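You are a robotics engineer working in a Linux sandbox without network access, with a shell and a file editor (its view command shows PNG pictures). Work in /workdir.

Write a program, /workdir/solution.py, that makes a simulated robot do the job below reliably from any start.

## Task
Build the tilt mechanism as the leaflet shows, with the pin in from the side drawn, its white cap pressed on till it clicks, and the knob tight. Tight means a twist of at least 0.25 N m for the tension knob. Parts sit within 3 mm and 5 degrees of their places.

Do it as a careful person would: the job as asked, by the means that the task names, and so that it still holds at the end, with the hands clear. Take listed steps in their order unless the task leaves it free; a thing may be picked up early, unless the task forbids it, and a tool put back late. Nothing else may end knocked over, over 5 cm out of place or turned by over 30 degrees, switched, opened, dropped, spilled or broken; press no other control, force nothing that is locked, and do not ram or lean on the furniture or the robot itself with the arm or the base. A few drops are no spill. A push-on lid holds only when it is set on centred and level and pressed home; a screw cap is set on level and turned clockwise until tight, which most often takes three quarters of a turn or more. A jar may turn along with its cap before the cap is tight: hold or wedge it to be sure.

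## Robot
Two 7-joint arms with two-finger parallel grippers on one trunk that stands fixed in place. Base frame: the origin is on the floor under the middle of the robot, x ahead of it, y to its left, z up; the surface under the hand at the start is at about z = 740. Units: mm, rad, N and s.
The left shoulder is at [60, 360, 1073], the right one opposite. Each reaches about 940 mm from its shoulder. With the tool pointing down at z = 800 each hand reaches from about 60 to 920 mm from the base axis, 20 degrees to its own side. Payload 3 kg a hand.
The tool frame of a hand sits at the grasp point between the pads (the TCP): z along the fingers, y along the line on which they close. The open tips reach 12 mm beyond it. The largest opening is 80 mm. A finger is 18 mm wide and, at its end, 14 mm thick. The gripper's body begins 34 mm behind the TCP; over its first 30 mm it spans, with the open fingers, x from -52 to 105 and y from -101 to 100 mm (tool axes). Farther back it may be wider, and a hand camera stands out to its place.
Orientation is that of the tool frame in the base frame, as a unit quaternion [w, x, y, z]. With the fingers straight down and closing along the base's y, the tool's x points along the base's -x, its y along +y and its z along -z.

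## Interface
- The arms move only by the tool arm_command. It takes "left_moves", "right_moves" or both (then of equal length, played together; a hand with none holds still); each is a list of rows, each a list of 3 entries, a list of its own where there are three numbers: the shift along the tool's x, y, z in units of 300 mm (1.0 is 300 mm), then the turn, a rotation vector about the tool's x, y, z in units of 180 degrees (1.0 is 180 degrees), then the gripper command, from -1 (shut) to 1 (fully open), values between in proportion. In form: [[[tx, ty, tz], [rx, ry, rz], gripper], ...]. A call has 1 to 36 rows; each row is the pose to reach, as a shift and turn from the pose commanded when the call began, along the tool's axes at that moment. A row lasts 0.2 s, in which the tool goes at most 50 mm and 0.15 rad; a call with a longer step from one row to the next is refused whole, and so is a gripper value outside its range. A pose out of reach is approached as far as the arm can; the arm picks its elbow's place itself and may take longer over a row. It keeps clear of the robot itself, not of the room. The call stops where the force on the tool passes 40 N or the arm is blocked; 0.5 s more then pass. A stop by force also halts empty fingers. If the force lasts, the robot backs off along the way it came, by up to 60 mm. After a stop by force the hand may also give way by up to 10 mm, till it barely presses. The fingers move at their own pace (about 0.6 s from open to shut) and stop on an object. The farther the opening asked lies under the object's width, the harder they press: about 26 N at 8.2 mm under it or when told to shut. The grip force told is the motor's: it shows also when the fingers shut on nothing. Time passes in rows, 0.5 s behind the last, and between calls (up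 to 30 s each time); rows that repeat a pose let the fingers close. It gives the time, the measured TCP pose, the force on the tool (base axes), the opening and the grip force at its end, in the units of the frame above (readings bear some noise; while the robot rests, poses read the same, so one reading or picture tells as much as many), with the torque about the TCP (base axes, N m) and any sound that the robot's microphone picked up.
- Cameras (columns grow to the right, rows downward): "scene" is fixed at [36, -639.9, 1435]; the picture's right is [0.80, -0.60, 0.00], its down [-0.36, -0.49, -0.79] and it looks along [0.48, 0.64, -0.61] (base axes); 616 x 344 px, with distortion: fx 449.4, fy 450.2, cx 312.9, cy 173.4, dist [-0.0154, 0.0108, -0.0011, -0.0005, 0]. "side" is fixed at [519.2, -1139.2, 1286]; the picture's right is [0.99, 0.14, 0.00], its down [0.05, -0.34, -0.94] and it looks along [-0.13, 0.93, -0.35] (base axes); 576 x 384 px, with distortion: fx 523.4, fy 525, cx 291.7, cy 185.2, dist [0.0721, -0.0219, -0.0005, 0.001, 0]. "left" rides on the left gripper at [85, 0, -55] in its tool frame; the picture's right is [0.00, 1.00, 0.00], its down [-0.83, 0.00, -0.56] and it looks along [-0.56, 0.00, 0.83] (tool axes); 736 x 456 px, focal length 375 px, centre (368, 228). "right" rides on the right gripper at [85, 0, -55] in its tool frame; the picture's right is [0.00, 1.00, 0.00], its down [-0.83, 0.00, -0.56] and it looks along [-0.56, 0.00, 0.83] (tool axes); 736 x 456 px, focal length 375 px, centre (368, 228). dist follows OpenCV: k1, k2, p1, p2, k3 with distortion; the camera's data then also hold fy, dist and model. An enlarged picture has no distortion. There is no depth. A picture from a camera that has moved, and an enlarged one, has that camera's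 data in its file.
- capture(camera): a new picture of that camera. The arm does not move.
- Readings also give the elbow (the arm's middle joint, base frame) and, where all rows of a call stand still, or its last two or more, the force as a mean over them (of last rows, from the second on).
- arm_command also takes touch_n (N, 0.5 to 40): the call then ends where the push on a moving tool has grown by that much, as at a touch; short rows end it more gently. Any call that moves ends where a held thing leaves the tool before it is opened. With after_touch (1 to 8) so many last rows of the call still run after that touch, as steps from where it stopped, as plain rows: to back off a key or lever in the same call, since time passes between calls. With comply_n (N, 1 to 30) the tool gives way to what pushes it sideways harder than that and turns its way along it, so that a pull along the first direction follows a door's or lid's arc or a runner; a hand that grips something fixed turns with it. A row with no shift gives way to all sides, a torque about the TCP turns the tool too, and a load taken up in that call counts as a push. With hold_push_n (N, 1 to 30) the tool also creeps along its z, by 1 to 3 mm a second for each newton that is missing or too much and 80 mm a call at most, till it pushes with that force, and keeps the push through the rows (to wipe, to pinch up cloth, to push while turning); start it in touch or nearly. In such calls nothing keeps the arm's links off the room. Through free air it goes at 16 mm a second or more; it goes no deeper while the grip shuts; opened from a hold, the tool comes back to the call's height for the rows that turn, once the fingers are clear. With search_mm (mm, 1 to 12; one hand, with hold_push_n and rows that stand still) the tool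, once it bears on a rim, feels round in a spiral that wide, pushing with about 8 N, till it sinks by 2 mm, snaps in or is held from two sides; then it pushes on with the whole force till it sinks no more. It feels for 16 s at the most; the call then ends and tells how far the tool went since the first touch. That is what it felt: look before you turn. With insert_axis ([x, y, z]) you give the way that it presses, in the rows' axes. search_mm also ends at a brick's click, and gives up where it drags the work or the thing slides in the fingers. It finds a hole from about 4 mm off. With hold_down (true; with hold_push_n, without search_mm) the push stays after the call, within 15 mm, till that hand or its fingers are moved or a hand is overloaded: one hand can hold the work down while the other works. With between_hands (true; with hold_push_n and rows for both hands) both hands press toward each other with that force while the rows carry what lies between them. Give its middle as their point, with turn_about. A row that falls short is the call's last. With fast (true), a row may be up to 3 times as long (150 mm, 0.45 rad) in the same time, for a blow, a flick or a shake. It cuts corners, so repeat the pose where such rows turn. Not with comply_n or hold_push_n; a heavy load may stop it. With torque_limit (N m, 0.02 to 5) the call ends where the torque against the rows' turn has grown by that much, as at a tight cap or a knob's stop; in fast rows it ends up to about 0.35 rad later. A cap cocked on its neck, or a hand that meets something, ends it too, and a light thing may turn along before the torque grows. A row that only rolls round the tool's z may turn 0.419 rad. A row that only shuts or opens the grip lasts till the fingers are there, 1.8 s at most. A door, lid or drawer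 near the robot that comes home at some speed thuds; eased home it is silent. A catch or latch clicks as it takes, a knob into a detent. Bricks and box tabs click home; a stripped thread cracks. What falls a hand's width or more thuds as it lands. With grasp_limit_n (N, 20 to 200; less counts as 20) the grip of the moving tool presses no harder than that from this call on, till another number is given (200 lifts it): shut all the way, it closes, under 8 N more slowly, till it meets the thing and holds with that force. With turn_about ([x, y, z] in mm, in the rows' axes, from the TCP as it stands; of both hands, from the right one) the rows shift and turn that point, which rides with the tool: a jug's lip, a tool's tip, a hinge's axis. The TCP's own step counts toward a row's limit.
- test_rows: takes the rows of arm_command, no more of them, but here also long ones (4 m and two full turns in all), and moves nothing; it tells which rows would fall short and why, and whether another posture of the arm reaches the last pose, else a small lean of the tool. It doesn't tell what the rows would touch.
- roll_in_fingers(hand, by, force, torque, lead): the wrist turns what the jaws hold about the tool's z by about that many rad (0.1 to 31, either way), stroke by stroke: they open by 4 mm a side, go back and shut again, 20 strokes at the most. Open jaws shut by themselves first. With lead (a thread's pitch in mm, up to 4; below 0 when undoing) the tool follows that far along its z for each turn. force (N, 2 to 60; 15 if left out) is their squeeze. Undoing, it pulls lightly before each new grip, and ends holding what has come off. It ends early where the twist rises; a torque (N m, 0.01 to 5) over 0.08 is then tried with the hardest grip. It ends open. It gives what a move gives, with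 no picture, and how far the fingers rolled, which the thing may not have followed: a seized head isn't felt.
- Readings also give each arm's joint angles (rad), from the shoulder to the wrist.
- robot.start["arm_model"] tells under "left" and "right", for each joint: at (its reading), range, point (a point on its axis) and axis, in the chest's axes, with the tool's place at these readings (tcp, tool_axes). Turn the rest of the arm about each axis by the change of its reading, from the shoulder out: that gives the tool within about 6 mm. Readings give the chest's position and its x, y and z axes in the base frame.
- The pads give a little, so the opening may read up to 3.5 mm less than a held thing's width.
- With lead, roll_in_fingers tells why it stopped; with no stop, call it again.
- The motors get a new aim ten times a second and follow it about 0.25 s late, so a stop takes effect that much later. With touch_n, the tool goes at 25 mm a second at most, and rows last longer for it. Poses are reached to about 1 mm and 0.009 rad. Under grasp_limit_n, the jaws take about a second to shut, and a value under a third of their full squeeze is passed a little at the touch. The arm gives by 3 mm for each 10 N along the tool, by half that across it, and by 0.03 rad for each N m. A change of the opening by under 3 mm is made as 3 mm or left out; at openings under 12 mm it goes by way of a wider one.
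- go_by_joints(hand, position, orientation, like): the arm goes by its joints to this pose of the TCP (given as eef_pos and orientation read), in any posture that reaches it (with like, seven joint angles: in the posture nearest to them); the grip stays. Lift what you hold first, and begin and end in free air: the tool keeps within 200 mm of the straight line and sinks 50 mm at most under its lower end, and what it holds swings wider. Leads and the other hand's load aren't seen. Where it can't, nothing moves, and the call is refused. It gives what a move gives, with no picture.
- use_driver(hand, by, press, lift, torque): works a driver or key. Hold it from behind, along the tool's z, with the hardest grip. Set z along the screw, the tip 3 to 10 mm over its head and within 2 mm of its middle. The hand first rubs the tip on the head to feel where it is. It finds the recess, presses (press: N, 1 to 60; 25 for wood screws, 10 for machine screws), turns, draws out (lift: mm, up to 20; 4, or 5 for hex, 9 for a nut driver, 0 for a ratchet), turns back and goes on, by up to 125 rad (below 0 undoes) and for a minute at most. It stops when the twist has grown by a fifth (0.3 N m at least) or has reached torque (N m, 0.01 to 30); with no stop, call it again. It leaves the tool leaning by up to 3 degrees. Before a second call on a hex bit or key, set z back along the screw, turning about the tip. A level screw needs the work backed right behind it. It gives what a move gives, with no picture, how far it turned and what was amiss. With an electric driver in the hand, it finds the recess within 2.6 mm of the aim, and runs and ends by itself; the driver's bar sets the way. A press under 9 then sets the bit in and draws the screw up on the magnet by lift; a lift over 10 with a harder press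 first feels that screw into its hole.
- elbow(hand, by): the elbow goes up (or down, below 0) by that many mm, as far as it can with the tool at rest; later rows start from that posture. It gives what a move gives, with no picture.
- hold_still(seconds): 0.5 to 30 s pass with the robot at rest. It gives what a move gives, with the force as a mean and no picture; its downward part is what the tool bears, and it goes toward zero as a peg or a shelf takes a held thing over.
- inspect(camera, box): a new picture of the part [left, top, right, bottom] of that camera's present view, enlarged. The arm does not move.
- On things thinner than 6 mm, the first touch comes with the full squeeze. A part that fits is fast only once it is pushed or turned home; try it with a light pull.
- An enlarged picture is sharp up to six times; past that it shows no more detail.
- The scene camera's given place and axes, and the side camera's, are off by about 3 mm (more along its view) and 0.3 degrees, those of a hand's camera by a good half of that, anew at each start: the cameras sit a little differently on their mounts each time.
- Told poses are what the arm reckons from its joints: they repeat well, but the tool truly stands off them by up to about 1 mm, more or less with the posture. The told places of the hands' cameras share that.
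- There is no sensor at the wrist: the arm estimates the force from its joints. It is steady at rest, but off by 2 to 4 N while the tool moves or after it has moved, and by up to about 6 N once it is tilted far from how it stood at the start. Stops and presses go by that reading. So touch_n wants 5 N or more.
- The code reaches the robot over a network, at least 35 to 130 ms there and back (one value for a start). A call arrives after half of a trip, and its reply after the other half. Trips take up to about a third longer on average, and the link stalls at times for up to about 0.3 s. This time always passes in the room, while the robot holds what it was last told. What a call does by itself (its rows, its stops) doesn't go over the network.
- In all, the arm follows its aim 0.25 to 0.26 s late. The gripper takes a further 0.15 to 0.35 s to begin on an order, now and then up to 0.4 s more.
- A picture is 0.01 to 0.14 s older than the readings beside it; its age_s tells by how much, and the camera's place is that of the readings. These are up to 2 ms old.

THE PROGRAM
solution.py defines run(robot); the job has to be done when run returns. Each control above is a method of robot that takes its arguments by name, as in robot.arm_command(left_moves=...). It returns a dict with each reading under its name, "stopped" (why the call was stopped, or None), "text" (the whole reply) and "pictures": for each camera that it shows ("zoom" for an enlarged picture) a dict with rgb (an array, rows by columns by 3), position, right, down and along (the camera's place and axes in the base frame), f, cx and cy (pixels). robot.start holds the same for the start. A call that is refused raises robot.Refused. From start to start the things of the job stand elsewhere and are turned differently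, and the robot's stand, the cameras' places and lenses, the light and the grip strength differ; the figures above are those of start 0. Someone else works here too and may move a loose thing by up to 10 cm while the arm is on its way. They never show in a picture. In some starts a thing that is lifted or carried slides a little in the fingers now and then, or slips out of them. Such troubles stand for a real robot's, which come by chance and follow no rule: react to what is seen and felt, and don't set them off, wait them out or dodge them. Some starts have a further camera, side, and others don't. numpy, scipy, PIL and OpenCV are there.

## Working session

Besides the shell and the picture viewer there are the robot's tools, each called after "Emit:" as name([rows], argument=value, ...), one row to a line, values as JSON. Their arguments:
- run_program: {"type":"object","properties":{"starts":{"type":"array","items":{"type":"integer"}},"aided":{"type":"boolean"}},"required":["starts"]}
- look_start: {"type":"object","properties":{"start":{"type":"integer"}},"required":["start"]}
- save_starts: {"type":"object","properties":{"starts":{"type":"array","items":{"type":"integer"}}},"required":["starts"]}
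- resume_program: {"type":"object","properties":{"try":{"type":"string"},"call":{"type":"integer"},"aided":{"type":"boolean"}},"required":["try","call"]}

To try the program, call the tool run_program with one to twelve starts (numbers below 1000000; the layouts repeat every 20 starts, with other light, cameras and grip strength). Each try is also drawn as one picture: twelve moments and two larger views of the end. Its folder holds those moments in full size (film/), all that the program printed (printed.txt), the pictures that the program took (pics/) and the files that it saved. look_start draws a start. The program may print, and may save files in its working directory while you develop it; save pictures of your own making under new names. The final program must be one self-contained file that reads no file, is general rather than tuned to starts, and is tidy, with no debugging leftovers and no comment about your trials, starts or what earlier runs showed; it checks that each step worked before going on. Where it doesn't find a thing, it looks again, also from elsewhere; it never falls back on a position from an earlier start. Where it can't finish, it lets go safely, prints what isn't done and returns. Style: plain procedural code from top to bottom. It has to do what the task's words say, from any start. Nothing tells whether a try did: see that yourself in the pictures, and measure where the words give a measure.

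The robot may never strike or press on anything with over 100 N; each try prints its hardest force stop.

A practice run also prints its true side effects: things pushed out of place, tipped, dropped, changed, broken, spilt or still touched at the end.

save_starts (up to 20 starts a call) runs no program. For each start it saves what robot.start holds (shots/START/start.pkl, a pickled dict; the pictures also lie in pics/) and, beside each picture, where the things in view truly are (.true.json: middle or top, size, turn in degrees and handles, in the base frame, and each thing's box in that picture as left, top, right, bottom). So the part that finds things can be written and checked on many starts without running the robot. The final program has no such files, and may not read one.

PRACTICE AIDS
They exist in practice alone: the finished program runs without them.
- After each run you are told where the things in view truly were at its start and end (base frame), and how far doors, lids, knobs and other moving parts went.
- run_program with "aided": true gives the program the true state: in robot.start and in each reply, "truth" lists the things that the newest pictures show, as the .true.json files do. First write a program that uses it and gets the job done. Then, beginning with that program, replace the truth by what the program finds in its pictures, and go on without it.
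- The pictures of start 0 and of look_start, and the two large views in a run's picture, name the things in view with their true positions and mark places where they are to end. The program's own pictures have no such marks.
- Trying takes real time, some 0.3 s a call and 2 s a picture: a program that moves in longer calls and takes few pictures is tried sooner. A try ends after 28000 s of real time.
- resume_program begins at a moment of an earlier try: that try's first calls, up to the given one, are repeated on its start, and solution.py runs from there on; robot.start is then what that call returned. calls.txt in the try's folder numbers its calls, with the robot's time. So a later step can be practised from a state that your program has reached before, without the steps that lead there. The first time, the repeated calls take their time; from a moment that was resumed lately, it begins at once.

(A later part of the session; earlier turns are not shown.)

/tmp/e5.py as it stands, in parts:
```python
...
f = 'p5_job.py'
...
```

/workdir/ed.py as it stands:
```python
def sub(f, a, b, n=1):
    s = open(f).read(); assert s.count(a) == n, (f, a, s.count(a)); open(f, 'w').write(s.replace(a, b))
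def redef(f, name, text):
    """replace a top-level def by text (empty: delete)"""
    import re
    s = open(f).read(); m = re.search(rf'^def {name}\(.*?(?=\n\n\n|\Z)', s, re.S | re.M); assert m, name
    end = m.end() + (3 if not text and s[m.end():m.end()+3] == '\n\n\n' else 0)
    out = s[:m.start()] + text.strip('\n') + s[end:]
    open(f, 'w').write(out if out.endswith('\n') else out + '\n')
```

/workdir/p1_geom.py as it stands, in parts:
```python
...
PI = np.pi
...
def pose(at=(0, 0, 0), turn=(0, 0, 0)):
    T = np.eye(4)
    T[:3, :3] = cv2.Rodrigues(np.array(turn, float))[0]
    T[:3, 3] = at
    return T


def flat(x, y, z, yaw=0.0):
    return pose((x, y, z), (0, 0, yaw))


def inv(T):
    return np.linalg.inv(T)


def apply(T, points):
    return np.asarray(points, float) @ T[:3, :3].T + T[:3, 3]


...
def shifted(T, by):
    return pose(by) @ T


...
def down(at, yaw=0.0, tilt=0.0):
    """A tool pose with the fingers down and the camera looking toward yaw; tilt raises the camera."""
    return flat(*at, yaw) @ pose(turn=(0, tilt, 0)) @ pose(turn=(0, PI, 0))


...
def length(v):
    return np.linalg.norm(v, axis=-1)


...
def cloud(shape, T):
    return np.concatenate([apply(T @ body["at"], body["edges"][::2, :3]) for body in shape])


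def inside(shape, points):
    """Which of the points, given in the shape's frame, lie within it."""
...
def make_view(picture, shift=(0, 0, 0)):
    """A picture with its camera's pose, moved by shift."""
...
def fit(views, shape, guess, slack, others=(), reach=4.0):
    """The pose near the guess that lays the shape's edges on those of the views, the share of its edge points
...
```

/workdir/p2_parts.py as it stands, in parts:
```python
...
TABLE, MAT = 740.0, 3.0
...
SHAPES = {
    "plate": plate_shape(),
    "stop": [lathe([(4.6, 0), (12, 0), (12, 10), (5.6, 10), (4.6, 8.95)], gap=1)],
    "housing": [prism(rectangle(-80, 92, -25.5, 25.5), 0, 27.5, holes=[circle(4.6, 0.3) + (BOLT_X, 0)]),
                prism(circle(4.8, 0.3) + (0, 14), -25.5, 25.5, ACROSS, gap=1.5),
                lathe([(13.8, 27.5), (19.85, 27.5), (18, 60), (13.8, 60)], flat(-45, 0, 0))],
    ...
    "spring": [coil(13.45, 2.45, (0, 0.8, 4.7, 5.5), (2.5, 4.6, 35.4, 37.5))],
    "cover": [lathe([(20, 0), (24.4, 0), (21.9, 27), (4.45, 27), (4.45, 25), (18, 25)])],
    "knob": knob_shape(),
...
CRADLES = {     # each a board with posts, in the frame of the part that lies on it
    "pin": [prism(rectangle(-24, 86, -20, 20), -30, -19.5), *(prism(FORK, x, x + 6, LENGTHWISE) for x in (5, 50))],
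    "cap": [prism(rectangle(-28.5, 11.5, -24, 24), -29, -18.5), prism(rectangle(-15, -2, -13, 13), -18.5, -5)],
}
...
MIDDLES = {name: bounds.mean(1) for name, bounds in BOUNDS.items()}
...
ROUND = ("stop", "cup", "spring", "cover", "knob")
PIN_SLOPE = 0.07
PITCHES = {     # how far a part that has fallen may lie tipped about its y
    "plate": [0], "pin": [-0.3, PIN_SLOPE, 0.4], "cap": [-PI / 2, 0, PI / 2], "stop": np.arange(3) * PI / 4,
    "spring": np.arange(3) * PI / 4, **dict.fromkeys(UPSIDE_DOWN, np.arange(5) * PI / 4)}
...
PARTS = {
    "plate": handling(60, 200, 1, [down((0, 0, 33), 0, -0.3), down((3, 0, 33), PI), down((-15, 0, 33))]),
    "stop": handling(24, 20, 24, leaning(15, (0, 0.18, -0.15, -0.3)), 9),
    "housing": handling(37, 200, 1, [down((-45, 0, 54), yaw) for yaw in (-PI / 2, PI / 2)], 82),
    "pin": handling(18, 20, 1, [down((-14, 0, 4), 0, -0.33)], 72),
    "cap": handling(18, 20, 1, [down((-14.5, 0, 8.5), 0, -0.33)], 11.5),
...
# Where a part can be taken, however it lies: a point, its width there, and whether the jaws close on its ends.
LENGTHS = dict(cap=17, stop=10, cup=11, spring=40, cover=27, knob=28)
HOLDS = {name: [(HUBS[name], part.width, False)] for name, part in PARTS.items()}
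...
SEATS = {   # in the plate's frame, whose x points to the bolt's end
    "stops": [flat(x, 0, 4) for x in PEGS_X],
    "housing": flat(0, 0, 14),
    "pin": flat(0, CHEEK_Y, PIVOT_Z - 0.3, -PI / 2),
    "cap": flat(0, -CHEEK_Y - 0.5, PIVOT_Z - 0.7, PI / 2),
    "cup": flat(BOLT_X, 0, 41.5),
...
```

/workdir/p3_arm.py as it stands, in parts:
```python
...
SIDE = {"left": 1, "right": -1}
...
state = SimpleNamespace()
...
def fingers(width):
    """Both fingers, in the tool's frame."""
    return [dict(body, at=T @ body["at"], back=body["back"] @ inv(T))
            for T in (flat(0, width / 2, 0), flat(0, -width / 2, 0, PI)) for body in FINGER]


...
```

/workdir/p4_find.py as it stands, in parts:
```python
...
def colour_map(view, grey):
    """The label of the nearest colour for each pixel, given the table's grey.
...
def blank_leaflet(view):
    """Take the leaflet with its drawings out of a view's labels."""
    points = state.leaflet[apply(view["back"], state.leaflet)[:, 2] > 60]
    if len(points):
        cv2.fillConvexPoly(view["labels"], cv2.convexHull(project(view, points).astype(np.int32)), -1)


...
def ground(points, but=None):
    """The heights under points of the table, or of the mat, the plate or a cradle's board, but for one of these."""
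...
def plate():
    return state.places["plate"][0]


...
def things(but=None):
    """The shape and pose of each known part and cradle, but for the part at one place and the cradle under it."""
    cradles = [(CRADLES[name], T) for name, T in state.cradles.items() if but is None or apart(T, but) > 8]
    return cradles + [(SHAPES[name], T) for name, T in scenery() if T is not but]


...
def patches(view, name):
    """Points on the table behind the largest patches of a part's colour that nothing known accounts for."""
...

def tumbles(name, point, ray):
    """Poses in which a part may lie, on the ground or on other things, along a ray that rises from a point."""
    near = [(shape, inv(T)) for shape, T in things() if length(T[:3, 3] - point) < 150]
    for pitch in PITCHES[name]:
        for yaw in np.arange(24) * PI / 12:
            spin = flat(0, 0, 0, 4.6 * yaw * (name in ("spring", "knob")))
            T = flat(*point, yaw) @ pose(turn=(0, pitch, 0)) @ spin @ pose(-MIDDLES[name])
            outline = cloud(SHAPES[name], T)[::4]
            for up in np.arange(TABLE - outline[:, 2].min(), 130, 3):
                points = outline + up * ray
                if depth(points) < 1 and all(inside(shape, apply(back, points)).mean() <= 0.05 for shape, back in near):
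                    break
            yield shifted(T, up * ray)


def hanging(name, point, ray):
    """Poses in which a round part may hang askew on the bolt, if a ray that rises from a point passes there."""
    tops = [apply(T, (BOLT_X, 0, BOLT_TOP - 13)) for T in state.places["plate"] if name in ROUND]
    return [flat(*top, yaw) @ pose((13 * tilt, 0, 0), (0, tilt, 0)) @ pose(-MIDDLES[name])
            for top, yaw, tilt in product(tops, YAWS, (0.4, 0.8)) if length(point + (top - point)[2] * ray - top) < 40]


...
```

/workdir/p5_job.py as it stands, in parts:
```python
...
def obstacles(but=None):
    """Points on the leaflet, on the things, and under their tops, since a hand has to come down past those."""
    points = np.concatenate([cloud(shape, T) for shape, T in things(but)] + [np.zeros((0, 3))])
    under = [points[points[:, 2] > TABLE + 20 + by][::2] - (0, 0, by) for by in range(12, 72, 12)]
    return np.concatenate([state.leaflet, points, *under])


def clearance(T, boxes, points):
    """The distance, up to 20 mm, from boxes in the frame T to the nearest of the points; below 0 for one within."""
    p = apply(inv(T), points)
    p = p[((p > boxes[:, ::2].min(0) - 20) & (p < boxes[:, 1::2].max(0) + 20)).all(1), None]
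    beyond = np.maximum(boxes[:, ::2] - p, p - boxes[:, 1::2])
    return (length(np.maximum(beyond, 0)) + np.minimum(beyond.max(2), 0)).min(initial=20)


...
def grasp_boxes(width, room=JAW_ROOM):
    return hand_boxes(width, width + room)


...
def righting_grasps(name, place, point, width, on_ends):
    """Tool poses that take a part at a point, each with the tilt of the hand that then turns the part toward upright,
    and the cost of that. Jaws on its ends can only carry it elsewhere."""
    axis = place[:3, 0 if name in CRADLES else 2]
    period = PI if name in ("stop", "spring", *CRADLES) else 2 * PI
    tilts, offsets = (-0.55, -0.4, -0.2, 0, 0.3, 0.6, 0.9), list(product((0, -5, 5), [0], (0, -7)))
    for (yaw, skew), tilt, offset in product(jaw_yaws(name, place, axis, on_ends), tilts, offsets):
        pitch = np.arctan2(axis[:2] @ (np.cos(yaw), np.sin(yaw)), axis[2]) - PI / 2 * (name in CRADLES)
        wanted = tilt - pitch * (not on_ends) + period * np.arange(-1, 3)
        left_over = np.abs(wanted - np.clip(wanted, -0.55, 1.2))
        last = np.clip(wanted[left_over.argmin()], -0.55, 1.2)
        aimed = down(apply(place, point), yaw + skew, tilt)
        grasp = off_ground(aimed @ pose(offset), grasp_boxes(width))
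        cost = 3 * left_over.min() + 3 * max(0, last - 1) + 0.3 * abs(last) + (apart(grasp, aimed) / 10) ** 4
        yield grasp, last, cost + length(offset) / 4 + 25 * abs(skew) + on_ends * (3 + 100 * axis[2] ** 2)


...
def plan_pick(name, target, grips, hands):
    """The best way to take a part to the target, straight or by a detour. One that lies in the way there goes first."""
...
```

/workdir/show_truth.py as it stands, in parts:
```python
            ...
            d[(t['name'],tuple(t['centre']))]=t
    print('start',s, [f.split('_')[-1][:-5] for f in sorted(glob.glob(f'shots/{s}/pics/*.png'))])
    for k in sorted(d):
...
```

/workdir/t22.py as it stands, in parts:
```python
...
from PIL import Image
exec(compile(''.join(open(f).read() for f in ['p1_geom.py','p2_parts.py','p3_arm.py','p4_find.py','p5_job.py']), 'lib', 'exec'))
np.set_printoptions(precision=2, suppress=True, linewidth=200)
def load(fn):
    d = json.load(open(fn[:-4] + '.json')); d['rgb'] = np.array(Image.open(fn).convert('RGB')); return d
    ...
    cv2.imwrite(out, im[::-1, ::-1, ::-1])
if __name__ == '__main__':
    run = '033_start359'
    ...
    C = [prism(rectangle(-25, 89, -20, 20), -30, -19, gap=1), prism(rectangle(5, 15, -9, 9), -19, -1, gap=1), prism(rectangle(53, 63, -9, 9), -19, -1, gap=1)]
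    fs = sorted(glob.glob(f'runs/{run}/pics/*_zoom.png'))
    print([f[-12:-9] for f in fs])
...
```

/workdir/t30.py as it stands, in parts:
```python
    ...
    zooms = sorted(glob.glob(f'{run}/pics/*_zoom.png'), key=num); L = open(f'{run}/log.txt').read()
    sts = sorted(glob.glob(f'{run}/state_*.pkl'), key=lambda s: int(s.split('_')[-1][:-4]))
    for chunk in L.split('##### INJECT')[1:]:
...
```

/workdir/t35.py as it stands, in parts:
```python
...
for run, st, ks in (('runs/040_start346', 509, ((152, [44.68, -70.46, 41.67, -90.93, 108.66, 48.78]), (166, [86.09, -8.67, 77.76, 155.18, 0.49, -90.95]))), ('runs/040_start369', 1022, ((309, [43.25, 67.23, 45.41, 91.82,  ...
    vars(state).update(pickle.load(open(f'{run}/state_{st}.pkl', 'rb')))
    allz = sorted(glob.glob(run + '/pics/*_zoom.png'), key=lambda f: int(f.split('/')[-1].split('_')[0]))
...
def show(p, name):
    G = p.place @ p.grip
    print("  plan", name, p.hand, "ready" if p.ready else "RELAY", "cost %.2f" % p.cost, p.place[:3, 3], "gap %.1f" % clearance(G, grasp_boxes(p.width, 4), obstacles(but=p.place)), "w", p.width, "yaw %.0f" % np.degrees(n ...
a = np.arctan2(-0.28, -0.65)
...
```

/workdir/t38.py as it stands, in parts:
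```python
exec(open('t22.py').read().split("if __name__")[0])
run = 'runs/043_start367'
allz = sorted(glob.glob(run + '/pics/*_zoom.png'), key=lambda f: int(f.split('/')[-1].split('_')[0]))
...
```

```bash
cd /workdir && python - <<'E'
exec(open('ed.py').read())
sub('p2_parts.py', '[(20, 0), (24.4, 0), (21.9, 27), (4.45, 27), (4.45, 25), (18, 25)]', '[(21.4, 0), (24.4, 0), (21.9, 27), (4.5, 27), (4.5, 25), (5.5, 24), (17.7, 24)]')
sub('p2_parts.py', 'LENGTHS = dict(cap=17, stop=10, cup=11, spring=40, cover=27, knob=28)', 'LENGTHS = dict(cap=17, stop=10, spring=40, knob=28)')
sub('p2_parts.py', 'PIN_SLOPE = 0.07\n', 'PIN_SLOPE, COVER_SLOPE = 0.07, 0.09      # how their axes slope when they lie on the ground\n')
redef('p4_find.py', 'tumbles', '''
def tumbles(name, point, ray):
    """Poses in which a part may lie, on the ground or on other things, along a ray that rises from a point."""
    near = [(shape, inv(T)) for shape, T in things() if length(T[:3, 3] - point) < 150]
    for pitch, yaw in product(PITCHES[name], np.arange(24) * PI / 12):
        spin = flat(0, 0, 0, 4.6 * yaw * (name in ("spring", "knob")))
        T = flat(*point, yaw) @ pose(turn=(0, pitch, 0)) @ spin @ pose(-MIDDLES[name])
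        outline = cloud(SHAPES[name], T)[::4]
        ups = np.arange(TABLE - outline[:, 2].min(), 130, 3)
        points = (outline + ups[:, None, None] * ray).reshape(-1, 3)
        free = (ground(points) - points[:, 2]).reshape(len(ups), -1).max(1) < 1
        for shape, back in near:
            free &= inside(shape, apply(back, points)).reshape(len(ups), -1).mean(1) <= 0.05
        lowest = ups[free & ~np.r_[False, free[:-1]]]
        yield from (shifted(T, up * ray) for up in {*lowest[:1], *lowest[-1:]})
''')
sub('p5_job.py', '''        wanted = tilt - pitch * (not on_ends) + period * np.arange(-1, 3)
''', '''        wanted = tilt - pitch * (not on_ends) + pitches
''')
sub('p5_job.py', '''    period = PI if name in ("stop", "spring", *CRADLES) else 2 * PI
''', '''    pitches = np.arange(-1, 3) * (PI if name in ("stop", "spring", *CRADLES) else 2 * PI)      # that count as upright
    if name == "cover" and axis[2] < -0.7:      # too far for one turn of the hand: it is laid on its side first
        pitches = np.r_[pitches + PI / 2 + COVER_SLOPE, pitches - PI / 2 - COVER_SLOPE]
''')
sub('p5_job.py', 'on_ends * (3 + 100 * axis[2] ** 2)', 'on_ends * (7 + 100 * axis[2] ** 2)')
E
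cat > t39.py <<'E'
exec(open('t22.py').read().split("if __name__")[0])
def show(p, name):
    G = p.place @ p.grip
    print("  plan", name, p.hand, "ready" if p.ready else "RELAY", "cost %.2f" % p.cost, p.place[:3, 3], "gap %.1f" % clearance(G, grasp_boxes(p.width, 4), obstacles(but=p.place)), "w", p.width, "yaw %.0f" % np.degrees(np.arctan2(-G[0, 1], G[1, 1])), "tilt %.2f" % np.arcsin(G[2, 0]), "last", p.last_tilt, 'up then', (down((0, 0, 0), 0, p.last_tilt or 0) @ inv(p.grip))[2, :3])
run = 'runs/043_start367'
st = max(int(f.split('_')[-1][:-4]) for f in glob.glob(run + '/state_*.pkl')); vars(state).update(pickle.load(open(f'{run}/state_{st}.pkl', 'rb')))
allz = sorted(glob.glob(run + '/pics/*_zoom.png'), key=lambda f: int(f.split('/')[-1].split('_')[0]))
for k, at in ((195, (493.52, -294.39, 767.2)), (197, (493.16, -293.35, 767.17)), (200, (493.16, -293.35, 767.17)), (220, (498.12, -288.43, 767.21)), (198, (493.16, -293.35, 767.17))):
    v = make_view(load(allz[k - 1]))
    print(k, [(np.round(m[0][2, 3], 1), round(m[1], 2), m[2]) for m in (fit([v], SHAPES['cover'], T, [3, 3, 1.5, .004, .004, 0], (), 6) for T in (pose(at, (PI, 0, 0)), pose(np.add(at, (0, 0, -27)))))])
state.places['cover'] = [pose((493.16, -293.35, 767.17), (PI, 0, 0))]
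show(plan_pick('cover', plate() @ SEATS['cover'], PARTS['cover'].grips, SIDE), 'cover')
state.places['cover'] = [flat(493.16, -293.35, 764.17, 0.4) @ pose(turn=(0, PI / 2 + 0.09, 0))]
show(plan_pick('cover', plate() @ SEATS['cover'], PARTS['cover'].grips, SIDE), 'cover')
run = 'runs/043_start357'
st = max(int(f.split('_')[-1][:-4]) for f in glob.glob(run + '/state_*.pkl')); vars(state).update(pickle.load(open(f'{run}/state_{st}.pkl', 'rb')))
allp = sorted(glob.glob(run + '/pics/*.png'), key=lambda f: int(f.split('/')[-1].split('_')[0])); allz = [f for f in allp if 'zoom' in f]
for k in (159, 164, 165, 169, 171, 174):
    fn = allz[k - 1]; wf = [f for f in allp[:allp.index(fn)] if 'zoom' not in f][-1]; hand = wf.split('_')[-1][:-4]
    w = make_view(load(wf)); w['hand'] = [(fingers(80), w['T'] @ inv(state.cameras[hand].mount))]
    w['labels'] = colour_map(w, state.grey[hand]); blank_leaflet(w)
    v = make_view(load(fn))
    for point in patches(w, 'knob'):
        if length(point[:2] - plate()[:2, 3]) > 150: continue
        ray = (w['T'][:3, 3] - point) / (w['T'][2, 3] - point[2]); t0 = time.time()
        starts = [*tumbles('knob', point, ray), *hanging('knob', point, ray)]; t1 = time.time()
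        others = [(s, A) for s, A in things() if length(A[:3, 3] - point) < 150]
        res = sorted((fit([v], SHAPES['knob'], T, [15, 15, 15, .2, .2, .17], others, 8) for T in starts), key=lambda m: -m[1] ** 3 * m[2])
        print(k, point, len(starts), ['%.2f/%d' % o[1:] for o in res[:3]], apply(res[0][0], MIDDLES['knob']), res[0][0][2, :3], '%.1f %.1f s' % (t1 - t0, time.time() - t1))
        if res[0][1] > 0.6: best = res[0][0]
state.places['knob'] = [best]
show(plan_pick('knob', plate() @ SEATS['knob'], PARTS['knob'].grips[:1], SIDE), 'knob')
E
python t39.py
```

```text
195 [(np.float64(768.5), 0.9, 366), (np.float64(733.1), 0.6, 216)]
197 [(np.float64(768.2), 0.86, 324), (np.float64(736.5), 0.72, 173)]
200 [(np.float64(766.7), 0.91, 354), (np.float64(736.6), 0.52, 219)]
220 [(np.float64(766.9), 0.92, 358), (np.float64(736.5), 0.58, 213)]
198 [(np.float64(768.3), 0.82, 324), (np.float64(736.7), 0.72, 173)]
  plan cover right RELAY cost 9.46 [ 493.16 -293.35  767.17] gap 20.0 w 45 yaw 90 tilt 0.90 last -0.55 up then [ 0.   -0.99 -0.12]
  plan cover right RELAY cost 10.19 [ 493.16 -293.35  764.17] gap 20.0 w 45 yaw 23 tilt 0.90 last -0.55 up then [-0.21  0.    0.98]
159 [632.27   5.23 740.  ] 213 ['0.28/317', '0.28/325', '0.28/306'] [620.17  48.73 820.78] [ 0.26 -0.6  -0.75] 0.3 14.8 s
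164 [619.31  -2.54 740.  ] 219 ['0.49/293', '0.46/318', '0.48/272'] [622.11  47.27 814.98] [0.28 0.96 0.02] 0.3 15.5 s
165 [619.31  -2.54 740.  ] 219 ['0.47/275', '0.39/295', '0.39/293'] [616.63   2.87 750.4 ] [0.83 0.12 0.54] 0.3 15.8 s
169 [651.19 -17.72 740.  ] 195 ['0.32/219', '0.28/314', '0.29/255'] [643.63  -4.18 753.75] [ 0.23 -0.06 -0.97] 0.3 13.6 s
171 [651.19 -17.72 740.  ] 195 ['0.29/309', '0.29/310', '0.29/247'] [623.84  33.37 799.16] [-0.49  0.58 -0.65] 0.2 13.9 s
174 [616.4   14.62 740.  ] 176 ['0.34/202', '0.27/329', '0.27/291'] [612.81  30.57 777.19] [-0.58  0.81  0.06] 0.3 12.6 sTraceback (most recent call last):
  File "/workdir/t39.py", line 31, in <module>
    state.places['knob'] = [best]
                            ^^^^
NameError: name 'best' is not defined. Did you mean: 'rest'?
```

```bash
cd /workdir && ls && wc -l p?_*.py && awk 'length>120' p?_*.py | wc -l && cat build.sh && cat inject.txt
```

```text
__pycache__
bak
bak2
bak3
bak4
body.py
build.sh
debug.py
dev.py
ed.py
exp.py
exp_drop.py
fallen.pkl
inject.py
inject.txt
kl.py
layouts.pkl
lg.sh
lg2.sh
lib.py
mklayouts.py
mkresume.sh
models0.py
montage.py
off.py
p1_geom.py
p2_parts.py
p3_arm.py
p4_find.py
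p5_job.py
pics
plan.py
resume.py
runs
shots
show_truth.py
solution.py
sr.py
start0
stress.py
t1.py
t10.py
t11.py
t12.py
t13.py
t14.py
t15.py
t16.py
t16b.py
t17.py
t18.py
t19.py
t2.py
t20.py
t21.py
t22.py
t23.py
t24.py
t25.py
t26.py
t27.py
t28.py
t29.py
t3.py
t30.py
t31.py
t32.py
t33.py
t34.py
t35.py
t36.py
t37.py
t38.py
t39.py
t4.py
t5.py
t6.py
t7.py
t8.py
t9.py
  292 p1_geom.py
  146 p2_parts.py
  187 p3_arm.py
  422 p4_find.py
  738 p5_job.py
 1785 total
0
#!/bin/bash
cd /workdir; cat p1_geom.py p2_parts.py p3_arm.py p4_find.py p5_job.py "$@" > solution.py; python -m py_compile solution.py && python -m pyflakes solution.py 2>/dev/null; wc -l solution.py
```

```bash
cd /workdir && cat p1_geom.py p2_parts.py
```

```text
import re
from contextlib import suppress
from itertools import product
from types import SimpleNamespace

import cv2
import numpy as np
from scipy.spatial import cKDTree
from scipy.spatial.transform import Rotation

PI = np.pi
YAWS = np.array([0, 1, -1, 2, -2, 3, -3, 4, -4, 5, -5, 6]) * PI / 6     # all round, the least turn first


# ---------------------------------------------------------------- poses (4 x 4, mm and rad)

def pose(at=(0, 0, 0), turn=(0, 0, 0)):
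    T = np.eye(4)
    T[:3, :3] = cv2.Rodrigues(np.array(turn, float))[0]
    T[:3, 3] = at
    return T


def flat(x, y, z, yaw=0.0):
    return pose((x, y, z), (0, 0, yaw))


def inv(T):
    return np.linalg.inv(T)


def apply(T, points):
    return np.asarray(points, float) @ T[:3, :3].T + T[:3, 3]


def six(T):
    """Shift and rotation vector of a pose."""
    return np.r_[T[:3, 3], Rotation.from_matrix(T[:3, :3]).as_rotvec()]


def yaw_of(T):
    return np.arctan2(T[1, 0], T[0, 0])


def level(T):
    return flat(*T[:3, 3], yaw_of(T))


def shifted(T, by):
    return pose(by) @ T


def at_height(T, z):
    return shifted(T, (0, 0, z - T[2, 3]))


def down(at, yaw=0.0, tilt=0.0):
    """A tool pose with the fingers down and the camera looking toward yaw; tilt raises the camera."""
    return flat(*at, yaw) @ pose(turn=(0, tilt, 0)) @ pose(turn=(0, PI, 0))


def apart(A, B):
    """How far two poses are apart, in mm, with a radian counted as 80."""
    return length(six(inv(A) @ B) * (1, 1, 1, 80, 80, 80))


def wrap(angle):
    return (angle + PI) % (2 * PI) - PI


def length(v):
    return np.linalg.norm(v, axis=-1)


def unit(v):
    return v / np.maximum(length(v), 1e-9)[..., None]


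# ---------------------------------------------------------------- shapes

def circle(r, gap=1.5):
    a = np.linspace(0, 2 * PI, max(16, int(2 * PI * r / gap)), endpoint=False)
    return r * np.c_[np.cos(a), np.sin(a)]


def rectangle(x0, x1, y0, y1):
    return [(x0, y0), (x1, y0), (x1, y1), (x0, y1)]


def rounded(corners, r):
    """A polygon with its corners rounded off."""
    corners, out = np.array(corners, float), []
    for a, b, c in zip(np.roll(corners, 1, 0), corners, np.roll(corners, -1, 0)):
        u, v = (a - b) / length(a - b), (c - b) / length(c - b)
        cut = r / np.tan(np.arccos(u @ v) / 2)
        out += [b + cut * ((1 - t) ** 2 * u + t ** 2 * v) for t in np.linspace(0, 1, 7)]
    return np.array(out)


def trace(line, z, gap):
    """Evenly spaced points, each with its direction, along a closed line at height z."""
    line = np.r_[line, line[:1]]
    run = np.r_[0, np.cumsum(length(np.diff(line, axis=0)))]
    s = np.linspace(0, run[-1], max(16, int(run[-1] / gap)), endpoint=False) + gap / 2
    a, b = (np.c_[np.interp(t, run, line[:, 0]), np.interp(t, run, line[:, 1]), t * 0 + z] for t in (s, s + 0.01))
    return np.c_[a, unit(b - a)]


def solid(section, heights, edges, at):
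    """A body for hiding tests: its section as a bitmap of 8 cells to the mm, a little shrunk."""
    low = section.min(0) - 1
    cells = np.zeros(((section.max(0) + 1 - low) * 8).astype(int)[::-1], np.uint8)
    cv2.fillPoly(cells, [np.round((section - low) * 8 * 16).astype(np.int32)], 1, shift=4)
    return dict(cells=cv2.erode(cells, np.ones((5, 5))), low=low, heights=heights, section=section,
                edges=np.concatenate(edges), at=at, back=inv(at))


def prism(outline, z0, z1, at=np.eye(4), gap=2.0, holes=(), scales=(1, 1)):
    outline = np.array(outline, float)
    edges = [trace(line * scale, z, gap) for line in (outline, *holes) for z, scale in zip((z0, z1), scales)]
    if len(outline) <= 8:
        edges += [[[x, y, z, 0, 0, 1]] for x, y in outline for z in np.arange(z0 + gap / 2, z1, gap)]
    return solid(outline * min(scales), (z0, z1), edges, at)


def lathe(profile, at=np.eye(4), gap=1.5):
    """A turned body; the profile (radius, height) runs counterclockwise from its underside."""
    profile = np.array(profile, float)
    edges = [trace(circle(r, 0.3), z, gap) for r, z in profile if r > 0]
    body = solid(profile, None, edges, at)
    if profile[0, 0] == 0:
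        body = solid(np.r_[profile, profile[::-1] * (-1, 1)], None, edges, at)
    return dict(body, profile=profile, gap=gap)


def coil(radius, wire, turns, heights):
    """A spring, whose wire is at these heights after these turns; a thin tube stands in for hiding tests."""
    t = np.arange(0, turns[-1], 0.02)
    line = np.c_[radius * np.cos(2 * PI * t), radius * np.sin(2 * PI * t), np.interp(t, turns, heights)]
    rows = np.c_[line, unit(np.gradient(line, axis=0))]
    tube = rectangle(radius - wire / 2, radius + wire / 2, heights[0], heights[-1] - 1)
    return dict(solid(np.array(tube), None, [rows], np.eye(4)), wire=wire)


def outline_rows(body, eye):
    """The points and directions of a body's edges, and of the lines where it curves out of the eye's sight."""
    rows, side, away = [body["edges"]], np.arctan2(eye[1], eye[0]), length(eye[:2])
    if body["heights"]:
        return rows[0]
    if "wire" in body:      # its two flanks, drawn toward the eye and so out of the tube that stands in for it
        line, along = np.hsplit(rows[0], 2)
        flanks = [line + sign * body["wire"] * unit(np.cross(along, eye - line)) for sign in (1, -1)]
        return np.concatenate([np.c_[flank + 3.5 * unit(eye - flank), along] for flank in flanks])
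    for (r0, z0), (r1, z1) in zip(body["profile"], body["profile"][1:]):
        if z1 - z0 < 2 or min(r0, r1) == 0:
            continue
        cosine = (r0 + (r1 - r0) / (z1 - z0) * (eye[2] - z0)) / max(away, 1e-6)
        if abs(cosine) < 1:
            t = np.arange(body["gap"] / 2, z1 - z0, body["gap"])[:, None] / (z1 - z0)
            for a in (side + np.arccos(cosine), side - np.arccos(cosine)):
                p, q = (np.array([r * np.cos(a), r * np.sin(a), z]) for r, z in ((r0, z0), (r1, z1)))
                rows.append(np.c_[p + t * (q - p), np.tile(unit(q - p), (len(t), 1))])
    return np.concatenate(rows)


def cloud(shape, T):
    return np.concatenate([apply(T @ body["at"], body["edges"][::2, :3]) for body in shape])


def inside(shape, points):
    """Which of the points, given in the shape's frame, lie within it."""
    hit = np.zeros(len(points), bool)
    for body in shape:
        p = apply(body["back"], points)
        if body["heights"]:
            near = np.flatnonzero((p[:, 2] > body["heights"][0] + 0.15) & (p[:, 2] < body["heights"][1] - 0.15))
            q = p[near, :2]
        else:
            near, q = np.arange(len(p)), np.c_[np.hypot(p[:, 0], p[:, 1]), p[:, 2]]
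        q = (q - body["low"]) * 8 + 0.5
        rows, cols = body["cells"].shape
        ok = (q[:, 0] > 0) & (q[:, 1] > 0) & (q[:, 0] < cols) & (q[:, 1] < rows)
        hit[near[ok]] |= body["cells"][q[ok, 1].astype(int), q[ok, 0].astype(int)] > 0
    return hit


# ---------------------------------------------------------------- fitting a shape to pictures

def project(view, points):
    p = apply(view["back"], points)
    return p[..., :2] / np.maximum(p[..., 2:], 1.0) * view["f"] + view["centre"]


def make_view(picture, shift=(0, 0, 0)):
    """A picture with its camera's pose, moved by shift."""
    T = np.eye(4)
    T[:3, :3] = Rotation.from_matrix(np.array([picture[k] for k in ("right", "down", "along")]).T).as_matrix()
    T[:3, 3] = np.add(picture["position"], shift)
    rgb = np.asarray(picture["rgb"], np.float32)
    return dict(T=T, back=inv(T), f=picture["f"], centre=np.array([picture["cx"], picture["cy"]]) - 0.5,
                size=np.array(rgb.shape[1::-1]), soft=cv2.GaussianBlur(rgb, (0, 0), 0.8), hand=[])


def silhouette(view, things, margin):
    """The pixels of a view that these shapes, each with its pose, cover, and so many pixels round them."""
    mask = np.zeros(view["size"][::-1], np.uint8)
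    for shape, T in things:
        for body in shape:
            line = cv2.convexHull(project(view, cloud([body], T)).astype(np.int32))
            if body["heights"] and np.ptp(body["heights"]) < 4:
                face = np.insert(body["section"], 2, body["heights"][1], axis=1)
                line = project(view, apply(T @ body["at"], face)).astype(np.int32)
            cv2.polylines(cv2.fillPoly(mask, [line], 1), [line], True, 1, 2 * margin)
    return mask > 0


def visible_edges(view, shape, T, others=()):
    """The edge points of a shape at pose T that the view shows, in the shape's frame."""
    eye, rows = apply(inv(T), view["T"][:3, 3]), []
    for body in shape:
        e = outline_rows(body, apply(body["back"], eye))
        rows.append(np.c_[apply(body["at"], e[:, :3]), e[:, 3:] @ body["at"][:3, :3].T])
    rows = np.concatenate(rows)
    uv = project(view, apply(T, rows[:, :3]))
    rows = rows[((uv > 3) & (uv < view["size"] - 4)).all(1)]
    ray = unit(eye - rows[:, :3])
    seen = np.abs((ray * rows[:, 3:]).sum(1)) < 0.97
    steps = np.r_[0.5, 1:40:1.2, 40:150:2.5]
    for thing, at in [(shape, T), *others]:
        k = np.flatnonzero(seen)
        path = rows[k, None, :3] + steps[:, None] * ray[k, None]
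        seen[k] = ~inside(thing, apply(inv(at) @ T, path.reshape(-1, 3))).reshape(len(k), len(steps)).any(1)
    for thing, at in view["hand"]:
        k = np.flatnonzero(seen)
        path = eye - np.minimum(np.arange(56, 220, 2.0), length(eye - rows[k, :3])[:, None])[..., None] * ray[k, None]
        seen[k] = ~inside(thing, apply(inv(at) @ T, path.reshape(-1, 3))).reshape(path.shape[:2]).any(1)
    return rows[seen]


def measure_edges(view, rows, T, reach):
    """For each edge point: how the pose moves it across the edge; the offsets (mm) and weights of the strongest edges
    that the picture has within reach of it; how sharp those can be; and how many edge points fall on the same spot."""
    points = apply(T, rows[:, :3])
    uv = project(view, points)
    along = unit(project(view, apply(T, rows[:, :3] + 0.1 * rows[:, 3:])) - uv)
    across = along[:, ::-1] * (1, -1)
    scale = view["f"] / apply(view["back"], points)[:, 2]
    moves = [project(view, apply(T @ pose(d[:3], d[3:]), rows[:, :3])) - uv for d in np.eye(6) * 1e-3]
    slope = np.stack([(m * across).sum(1) for m in moves], 1) * 1e3 / scale[:, None]
    s = np.arange(-int(reach * np.median(scale)) - 4, int(reach * np.median(scale)) + 5)
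    line = uv[:, None] + s[:, None] * across[:, None]
    tone = sum(cv2.remap(view["soft"], (line + t * along[:, None]).astype(np.float32), None, cv2.INTER_LINEAR,
                         borderMode=cv2.BORDER_REPLICATE) for t in (-3, -1.5, 0, 1.5, 3)) / 5
    step = length(tone[:, 2:] - tone[:, :-2])
    a, b, c = step[:, :-2], step[:, 1:-1], step[:, 2:]
    contrast = b / (tone[:, 2:-2].mean(2) + 30)
    peak = np.where((b >= a) & (b > c), contrast, 0)
    best = np.argsort(-peak, 1)[:, :5]
    offset = s[2:-2] + 0.5 * (c - a) / np.maximum(2 * b - a - c, 1e-6)
    offset, peak = np.take_along_axis(offset, best, 1), np.take_along_axis(peak, best, 1)
    noise = np.clip(3 * np.median(contrast), 0.03, 0.1)
    weight = peak ** 4 / (peak ** 4 + noise ** 4) * np.sqrt(peak / np.maximum(peak[:, :1], 1e-6))
    crowd = cKDTree(uv).query_ball_point(uv, 0.8 * scale, return_length=True)
    return slope, np.where(peak > 0, offset, 0) / scale[:, None], weight, np.maximum(0.1, 0.6 / scale), crowd


def fit(views, shape, guess, slack, others=(), reach=4.0):
    """The pose near the guess that lays the shape's edges on those of the views, the share of its edge points
    found there, and their number. slack: how far the guess may be off, along and about the shape's axes."""
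    T, slack = guess, np.maximum(slack, 1e-5)
    for stage, span in enumerate((reach, max(reach / 2.5, 1.2), 1.0)):
        found = [(view, visible_edges(view, shape, T, others)) for view in views]
        found = [measure_edges(view, rows, T, span) for view, rows in found if len(rows) > 10]
        if not found:
            return guess, 0.0, 0
        slope, offset, weight, sharp, crowd = (np.concatenate(x) for x in zip(*found))
        off = six(inv(guess) @ T)
        spread = np.minimum(slack, span / 2 / np.maximum(np.abs(slope).max(0), 1e-6))
        tries = np.random.default_rng(stage).normal(size=(12 if stage == 0 else 3, 6)) * spread
        tries[0] = 0
        for blur in np.r_[np.geomspace(span / 3, 0.08, 12), 0, 0, 0]:
            width = np.maximum(blur, sharp)[:, None]
            miss = offset - (tries @ slope.T)[..., None]
            match = weight * np.exp(-0.5 * (miss / width) ** 2)
            pull = match / (match.sum(2, keepdims=True) + 0.1) / (4 * width ** 2)
            normal = np.einsum("kn,ni,nj->kij", pull.sum(2), slope, slope, optimize=True) + np.diag(slack ** -2.0)
            push = (pull * miss).sum(2) @ slope - (off + tries) / slack ** 2
            tries = tries + 1.3 * np.linalg.solve(normal, push[..., None])[..., 0]
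        best = np.argmax(np.log(match.sum(2) + 0.1).sum(1) / 4 - 0.5 * (((off + tries) / slack) ** 2).sum(1))
        T = T @ pose(tries[best, :3], tries[best, 3:])
    hits = ((np.abs(miss[best]) < 2.5 * width) & (weight > 0.3)).any(1)
    return T, float(np.average(hits, weights=1 / crowd) * min(1, len(hits) / 50)), len(hits)


# ---------------------------------------------------------------- the parts and the hand

ACROSS = pose(turn=(PI / 2, 0, 0))              # a section drawn in x and z, extruded toward -y
LENGTHWISE = flat(0, 0, 0, PI / 2) @ ACROSS     # a section drawn in y and z, extruded toward x
ALONG = pose(turn=(0, PI / 2, 0))               # a turned body whose axis is x
TABLE, MAT = 740.0, 3.0
BOLT_X, BOLT_TOP, PEGS_X, PIVOT_Z, CHEEK_Y = 50.0, 96.0, (79.0, -66.0), 28.0, 30.0


def plate_shape():
    ear = np.array([(95, 40), (100, 68), (68, 72), (50, 40)], float)
    outline = rounded(np.r_[ear, ear[::-1] * (-1, 1), -ear, ear[::-1] * (1, -1)], 9.8)
    slots = [circle(4, 0.5) * (1.38, 1) + (x, y) for x in (-83, 83) for y in (-57, 57)]
    cheek = [(-56, 3.9), (56, 3.9), (56, 17.8), (20.1, 43.8), (-20.1, 43.8), (-56, 17.8)]
    bore = [circle(4.75, 0.3) + (0, PIVOT_Z)]
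    posts = [lathe([(0, 3.9), (4, 3.9), (4, top - 1), (3, top), (0, top)], flat(x, 0, 0))
             for x, top in ((PEGS_X[0], 12.9), (PEGS_X[1], 12.9), (BOLT_X, BOLT_TOP))]
    return [prism(outline, 0, 3.9, gap=3, holes=slots), prism(cheek, 26.5, CHEEK_Y, ACROSS, holes=bore),
            prism(cheek, -CHEEK_Y, -26.5, ACROSS, holes=bore), *posts]


def knob_shape():
    a = np.linspace(0, 2 * PI, 120, endpoint=False)
    star = (24.3 + 2.67 * np.cos(6 * a))[:, None] * np.c_[np.cos(a), np.sin(a)]
    return [prism(star, 11, 25, gap=1.5, scales=(0.968, 1)), prism(star, 25, 28, gap=1.5, scales=(1, 0.888)),
            lathe([(0, 0), (12.05, 0), (13.08, 11), (0, 11)])]


def finger_shape():
    """The finger on the tool's +y side, with its pad's face in y = 0."""
    face = [(-8.6, -5.4), (8.6, -5.4), (8.6, 9.5), (6.3, 11.8), (-6.3, 11.8), (-8.6, 9.5)]
    shank = [(8.4, -5.4), (14.4, -5.4), (25.4, -21.9), (25.4, -34), (16.9, -34), (16.9, -21.9)]
    return [prism(face, -9.5, 0, ACROSS, gap=1), prism(face, -14.4, -9.5, ACROSS, gap=1),
            prism(shank, -9.75, 9.75, LENGTHWISE, gap=1)]


FINGER = finger_shape()
SHAPES = {
    "plate": plate_shape(),
    "stop": [lathe([(4.6, 0), (12, 0), (12, 10), (5.6, 10), (4.6, 8.95)], gap=1)],
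    "housing": [prism(rectangle(-80, 92, -25.5, 25.5), 0, 27.5, holes=[circle(4.6, 0.3) + (BOLT_X, 0)]),
                prism(circle(4.8, 0.3) + (0, 14), -25.5, 25.5, ACROSS, gap=1.5),
                lathe([(13.8, 27.5), (19.85, 27.5), (18, 60), (13.8, 60)], flat(-45, 0, 0))],
    "pin": [lathe([(0, -14), (8, -14), (9, -13), (9, 0), (0, 0)], ALONG, gap=1),
            lathe([(0, 0), (4, 0), (4, 70.8), (2.8, 72), (0, 72)], ALONG, gap=1)],
    "cap": [lathe([(0, -17), (7.8, -17), (9, -15.8), (9, 0), (5.75, 0), (4.3, -1.45), (4.3, -11), (0, -11)], ALONG,
                  gap=1)],
    "cup": [lathe([(4.5, 0), (20, 0), (20, 11), (17.95, 11), (16.75, 9.8), (16.75, 3), (4.5, 3)])],
    "spring": [coil(13.45, 2.45, (0, 0.8, 4.7, 5.5), (2.5, 4.6, 35.4, 37.5))],
    "cover": [lathe([(21.4, 0), (24.4, 0), (21.9, 27), (4.5, 27), (4.5, 25), (5.5, 24), (17.7, 24)])],
    "knob": knob_shape(),
}
FORK = [(-8, -19.5), (8, -19.5), (8, 1), (4.5, 1), (4.5, -4), (-4.5, -4), (-4.5, 1), (-8, 1)]
CRADLES = {     # each a board with posts, in the frame of the part that lies on it
    "pin": [prism(rectangle(-24, 86, -20, 20), -30, -19.5), *(prism(FORK, x, x + 6, LENGTHWISE) for x in (5, 50))],
    "cap": [prism(rectangle(-28.5, 11.5, -24, 24), -29, -18.5), prism(rectangle(-15, -2, -13, 13), -18.5, -5)],
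}
MAT_SHAPE = [prism(rectangle(-130, 130, -110, 110), 0, MAT)]
BOUNDS = {name: np.percentile(cloud(shape, np.eye(4)), (0, 100), axis=0).T for name, shape in SHAPES.items()}
MIDDLES = {name: bounds.mean(1) for name, bounds in BOUNDS.items()}

# Colours as log(red / green), log(blue / green) and log(brightness), against the bare table.
COLOURS = dict(table=(0, 0, 0), dark=(0.02, 0.06, -0.7), red=(0.77, -0.25, -0.3), blue=(-0.09, 0.17, -0.35),
               gold=(0.23, -0.7, -0.15), wood=(0.25, -0.33, -0.2), green=(-0.1, -0.1, -0.05), white=(0.04, -0.04, 0.5))


def looks(colour, outline, heights, yaws=1, middle=(0, 0, 0), alike=(0,), least=1.15):
    """How a thing shows from above: an outline of one colour between two heights, to be tried at so many yaws;
    where that outline's middle is in the thing's frame; the turns that leave it much the same; the least score."""
    return SimpleNamespace(colour=colour, outline=np.array(outline, float), heights=heights, yaws=yaws, least=least,
                           middle=pose(middle), alike=[pose(middle, (0, 0, a)) @ inv(pose(middle)) for a in alike])


LOOKS = {   # the pin and the cap are told by their wooden cradles
    "mat": looks("green", MAT_SHAPE[0]["section"], [MAT], 36, least=0.8),
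    "plate": looks("dark", SHAPES["plate"][0]["section"], [MAT + 2], 45, alike=(0, PI)),
    "stop": looks("red", circle(12), [0, 10]),
    "housing": looks("blue", rectangle(-86, 86, -25.5, 25.5), [0, 27], 45, (6, 0, 0), (0, PI)),
    "pin": looks("wood", rectangle(-57, 57, -20, 20), [0, 11], 36, (32, 0, -30), (0, PI), 1.0),
    "cap": looks("wood", rectangle(-20, 20, -24, 24), [0, 11], 18, (-8.5, 0, -29), np.arange(4) * PI / 2, 0.95),
    "cup": looks("gold", circle(20), [0, 11]),
    "spring": looks("gold", circle(16), [2, 38], alike=np.arange(8) * PI / 4),
    "cover": looks("dark", circle(23), [0, 27]),
    "knob": looks("dark", circle(24), [12, 27], alike=np.arange(3) * PI / 9),
}
UPSIDE_DOWN = {name: [pose(2 * MIDDLES[name], (PI, 0, 0)) @ T for T in LOOKS[name].alike]
               for name in ("cup", "cover", "knob")}
ROUND = ("stop", "cup", "spring", "cover", "knob")
PIN_SLOPE, COVER_SLOPE = 0.07, 0.09      # how their axes slope when they lie on the ground
PITCHES = {     # how far a part that has fallen may lie tipped about its y
    "plate": [0], "pin": [-0.3, PIN_SLOPE, 0.4], "cap": [-PI / 2, 0, PI / 2], "stop": np.arange(3) * PI / 4,
    "spring": np.arange(3) * PI / 4, **dict.fromkeys(UPSIDE_DOWN, np.arange(5) * PI / 4)}
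HUBS = dict(MIDDLES, pin=(-7, 0, 0), housing=(-45, 0, 47))      # the middle of what is gripped


def handling(width, force, folds, grips, entry=0.0, drop=0.0):
    """How a part is held: its width, the squeeze, its symmetry about the upright, and tool poses in its frame,
    the best first; how far from its seat it first meets the others, and how far above the seat it is let go."""
    return SimpleNamespace(width=width, force=force, grips=grips, entry=entry, drop=drop,
                           folds=[flat(0, 0, 0, 2 * PI * k / folds) for k in range(folds)])


def leaning(height, tilts=(0, -0.15, -0.3)):
    return [down((0, 0, height), 0, tilt) for tilt in tilts]


PARTS = {
    "plate": handling(60, 200, 1, [down((0, 0, 33), 0, -0.3), down((3, 0, 33), PI), down((-15, 0, 33))]),
    "stop": handling(24, 20, 24, leaning(15, (0, 0.18, -0.15, -0.3)), 9),
    "housing": handling(37, 200, 1, [down((-45, 0, 54), yaw) for yaw in (-PI / 2, PI / 2)], 82),
    "pin": handling(18, 20, 1, [down((-14, 0, 4), 0, -0.33)], 72),
    "cap": handling(18, 20, 1, [down((-14.5, 0, 8.5), 0, -0.33)], 11.5),
    "cup": handling(40, 20, 24, leaning(15), 54.5, 9),
    "spring": handling(32, 20, 24, leaning(34), 51.5),
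    "cover": handling(45, 20, 24, leaning(22), 35.3),
    "knob": handling(46, 20, 6, leaning(24), 2),
}
# Where a part can be taken, however it lies: a point, its width there, and whether the jaws close on its ends.
LENGTHS = dict(cap=17, stop=10, spring=40, knob=28)
HOLDS = {name: [(HUBS[name], part.width, False)] for name, part in PARTS.items()}
HOLDS.update({name: HOLDS[name] + [(HUBS[name], width, True)] for name, width in LENGTHS.items()})
HOLDS["pin"] += [((x, 0, 0), 8, False) for x in range(14, 63, 12)]
SEATS = {   # in the plate's frame, whose x points to the bolt's end
    "stops": [flat(x, 0, 4) for x in PEGS_X],
    "housing": flat(0, 0, 14),
    "pin": flat(0, CHEEK_Y, PIVOT_Z - 0.3, -PI / 2),
    "cap": flat(0, -CHEEK_Y - 0.5, PIVOT_Z - 0.7, PI / 2),
    "cup": flat(BOLT_X, 0, 41.5),
    "spring": flat(BOLT_X, 0, 44.5),
    "cover": flat(BOLT_X, 0, 60.7),
    "knob": flat(BOLT_X, 0, 94.6),
}
KNOB_HOME_Z, THREAD_PITCH = 87.7, 1.25
SURELY_TIGHT = 0.6      # N m: the 0.25 that is asked for, and room for the error of the reading


def hand_boxes(shut, wide):
    """Boxes (x, y and z ranges, in the tool's frame) round the hand, with the jaws between these openings."""
    a, b = shut / 2, wide / 2
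    finger = np.array([(-8.6, 8.6, a, b + 14.4, -6, 12), (-10, 10, a + 8, b + 20, -14, -6),
                       (-10, 10, a + 11, b + 25.5, -34, -14)])
    body = [(-18, 18, -100, 100, -70, -34), (-27, 27, -100, 100, -100, -70), (-52, -28, -16, 16, -80, -44),
            (72, 108, -13, 13, -81, -49), (29, 84, -13, 13, -94, -74), (-55, 55, -55, 55, -260, -94)]
    return np.r_[finger, finger[:, [0, 1, 3, 2, 4, 5]] * (1, 1, -1, -1, 1, 1), body]
```

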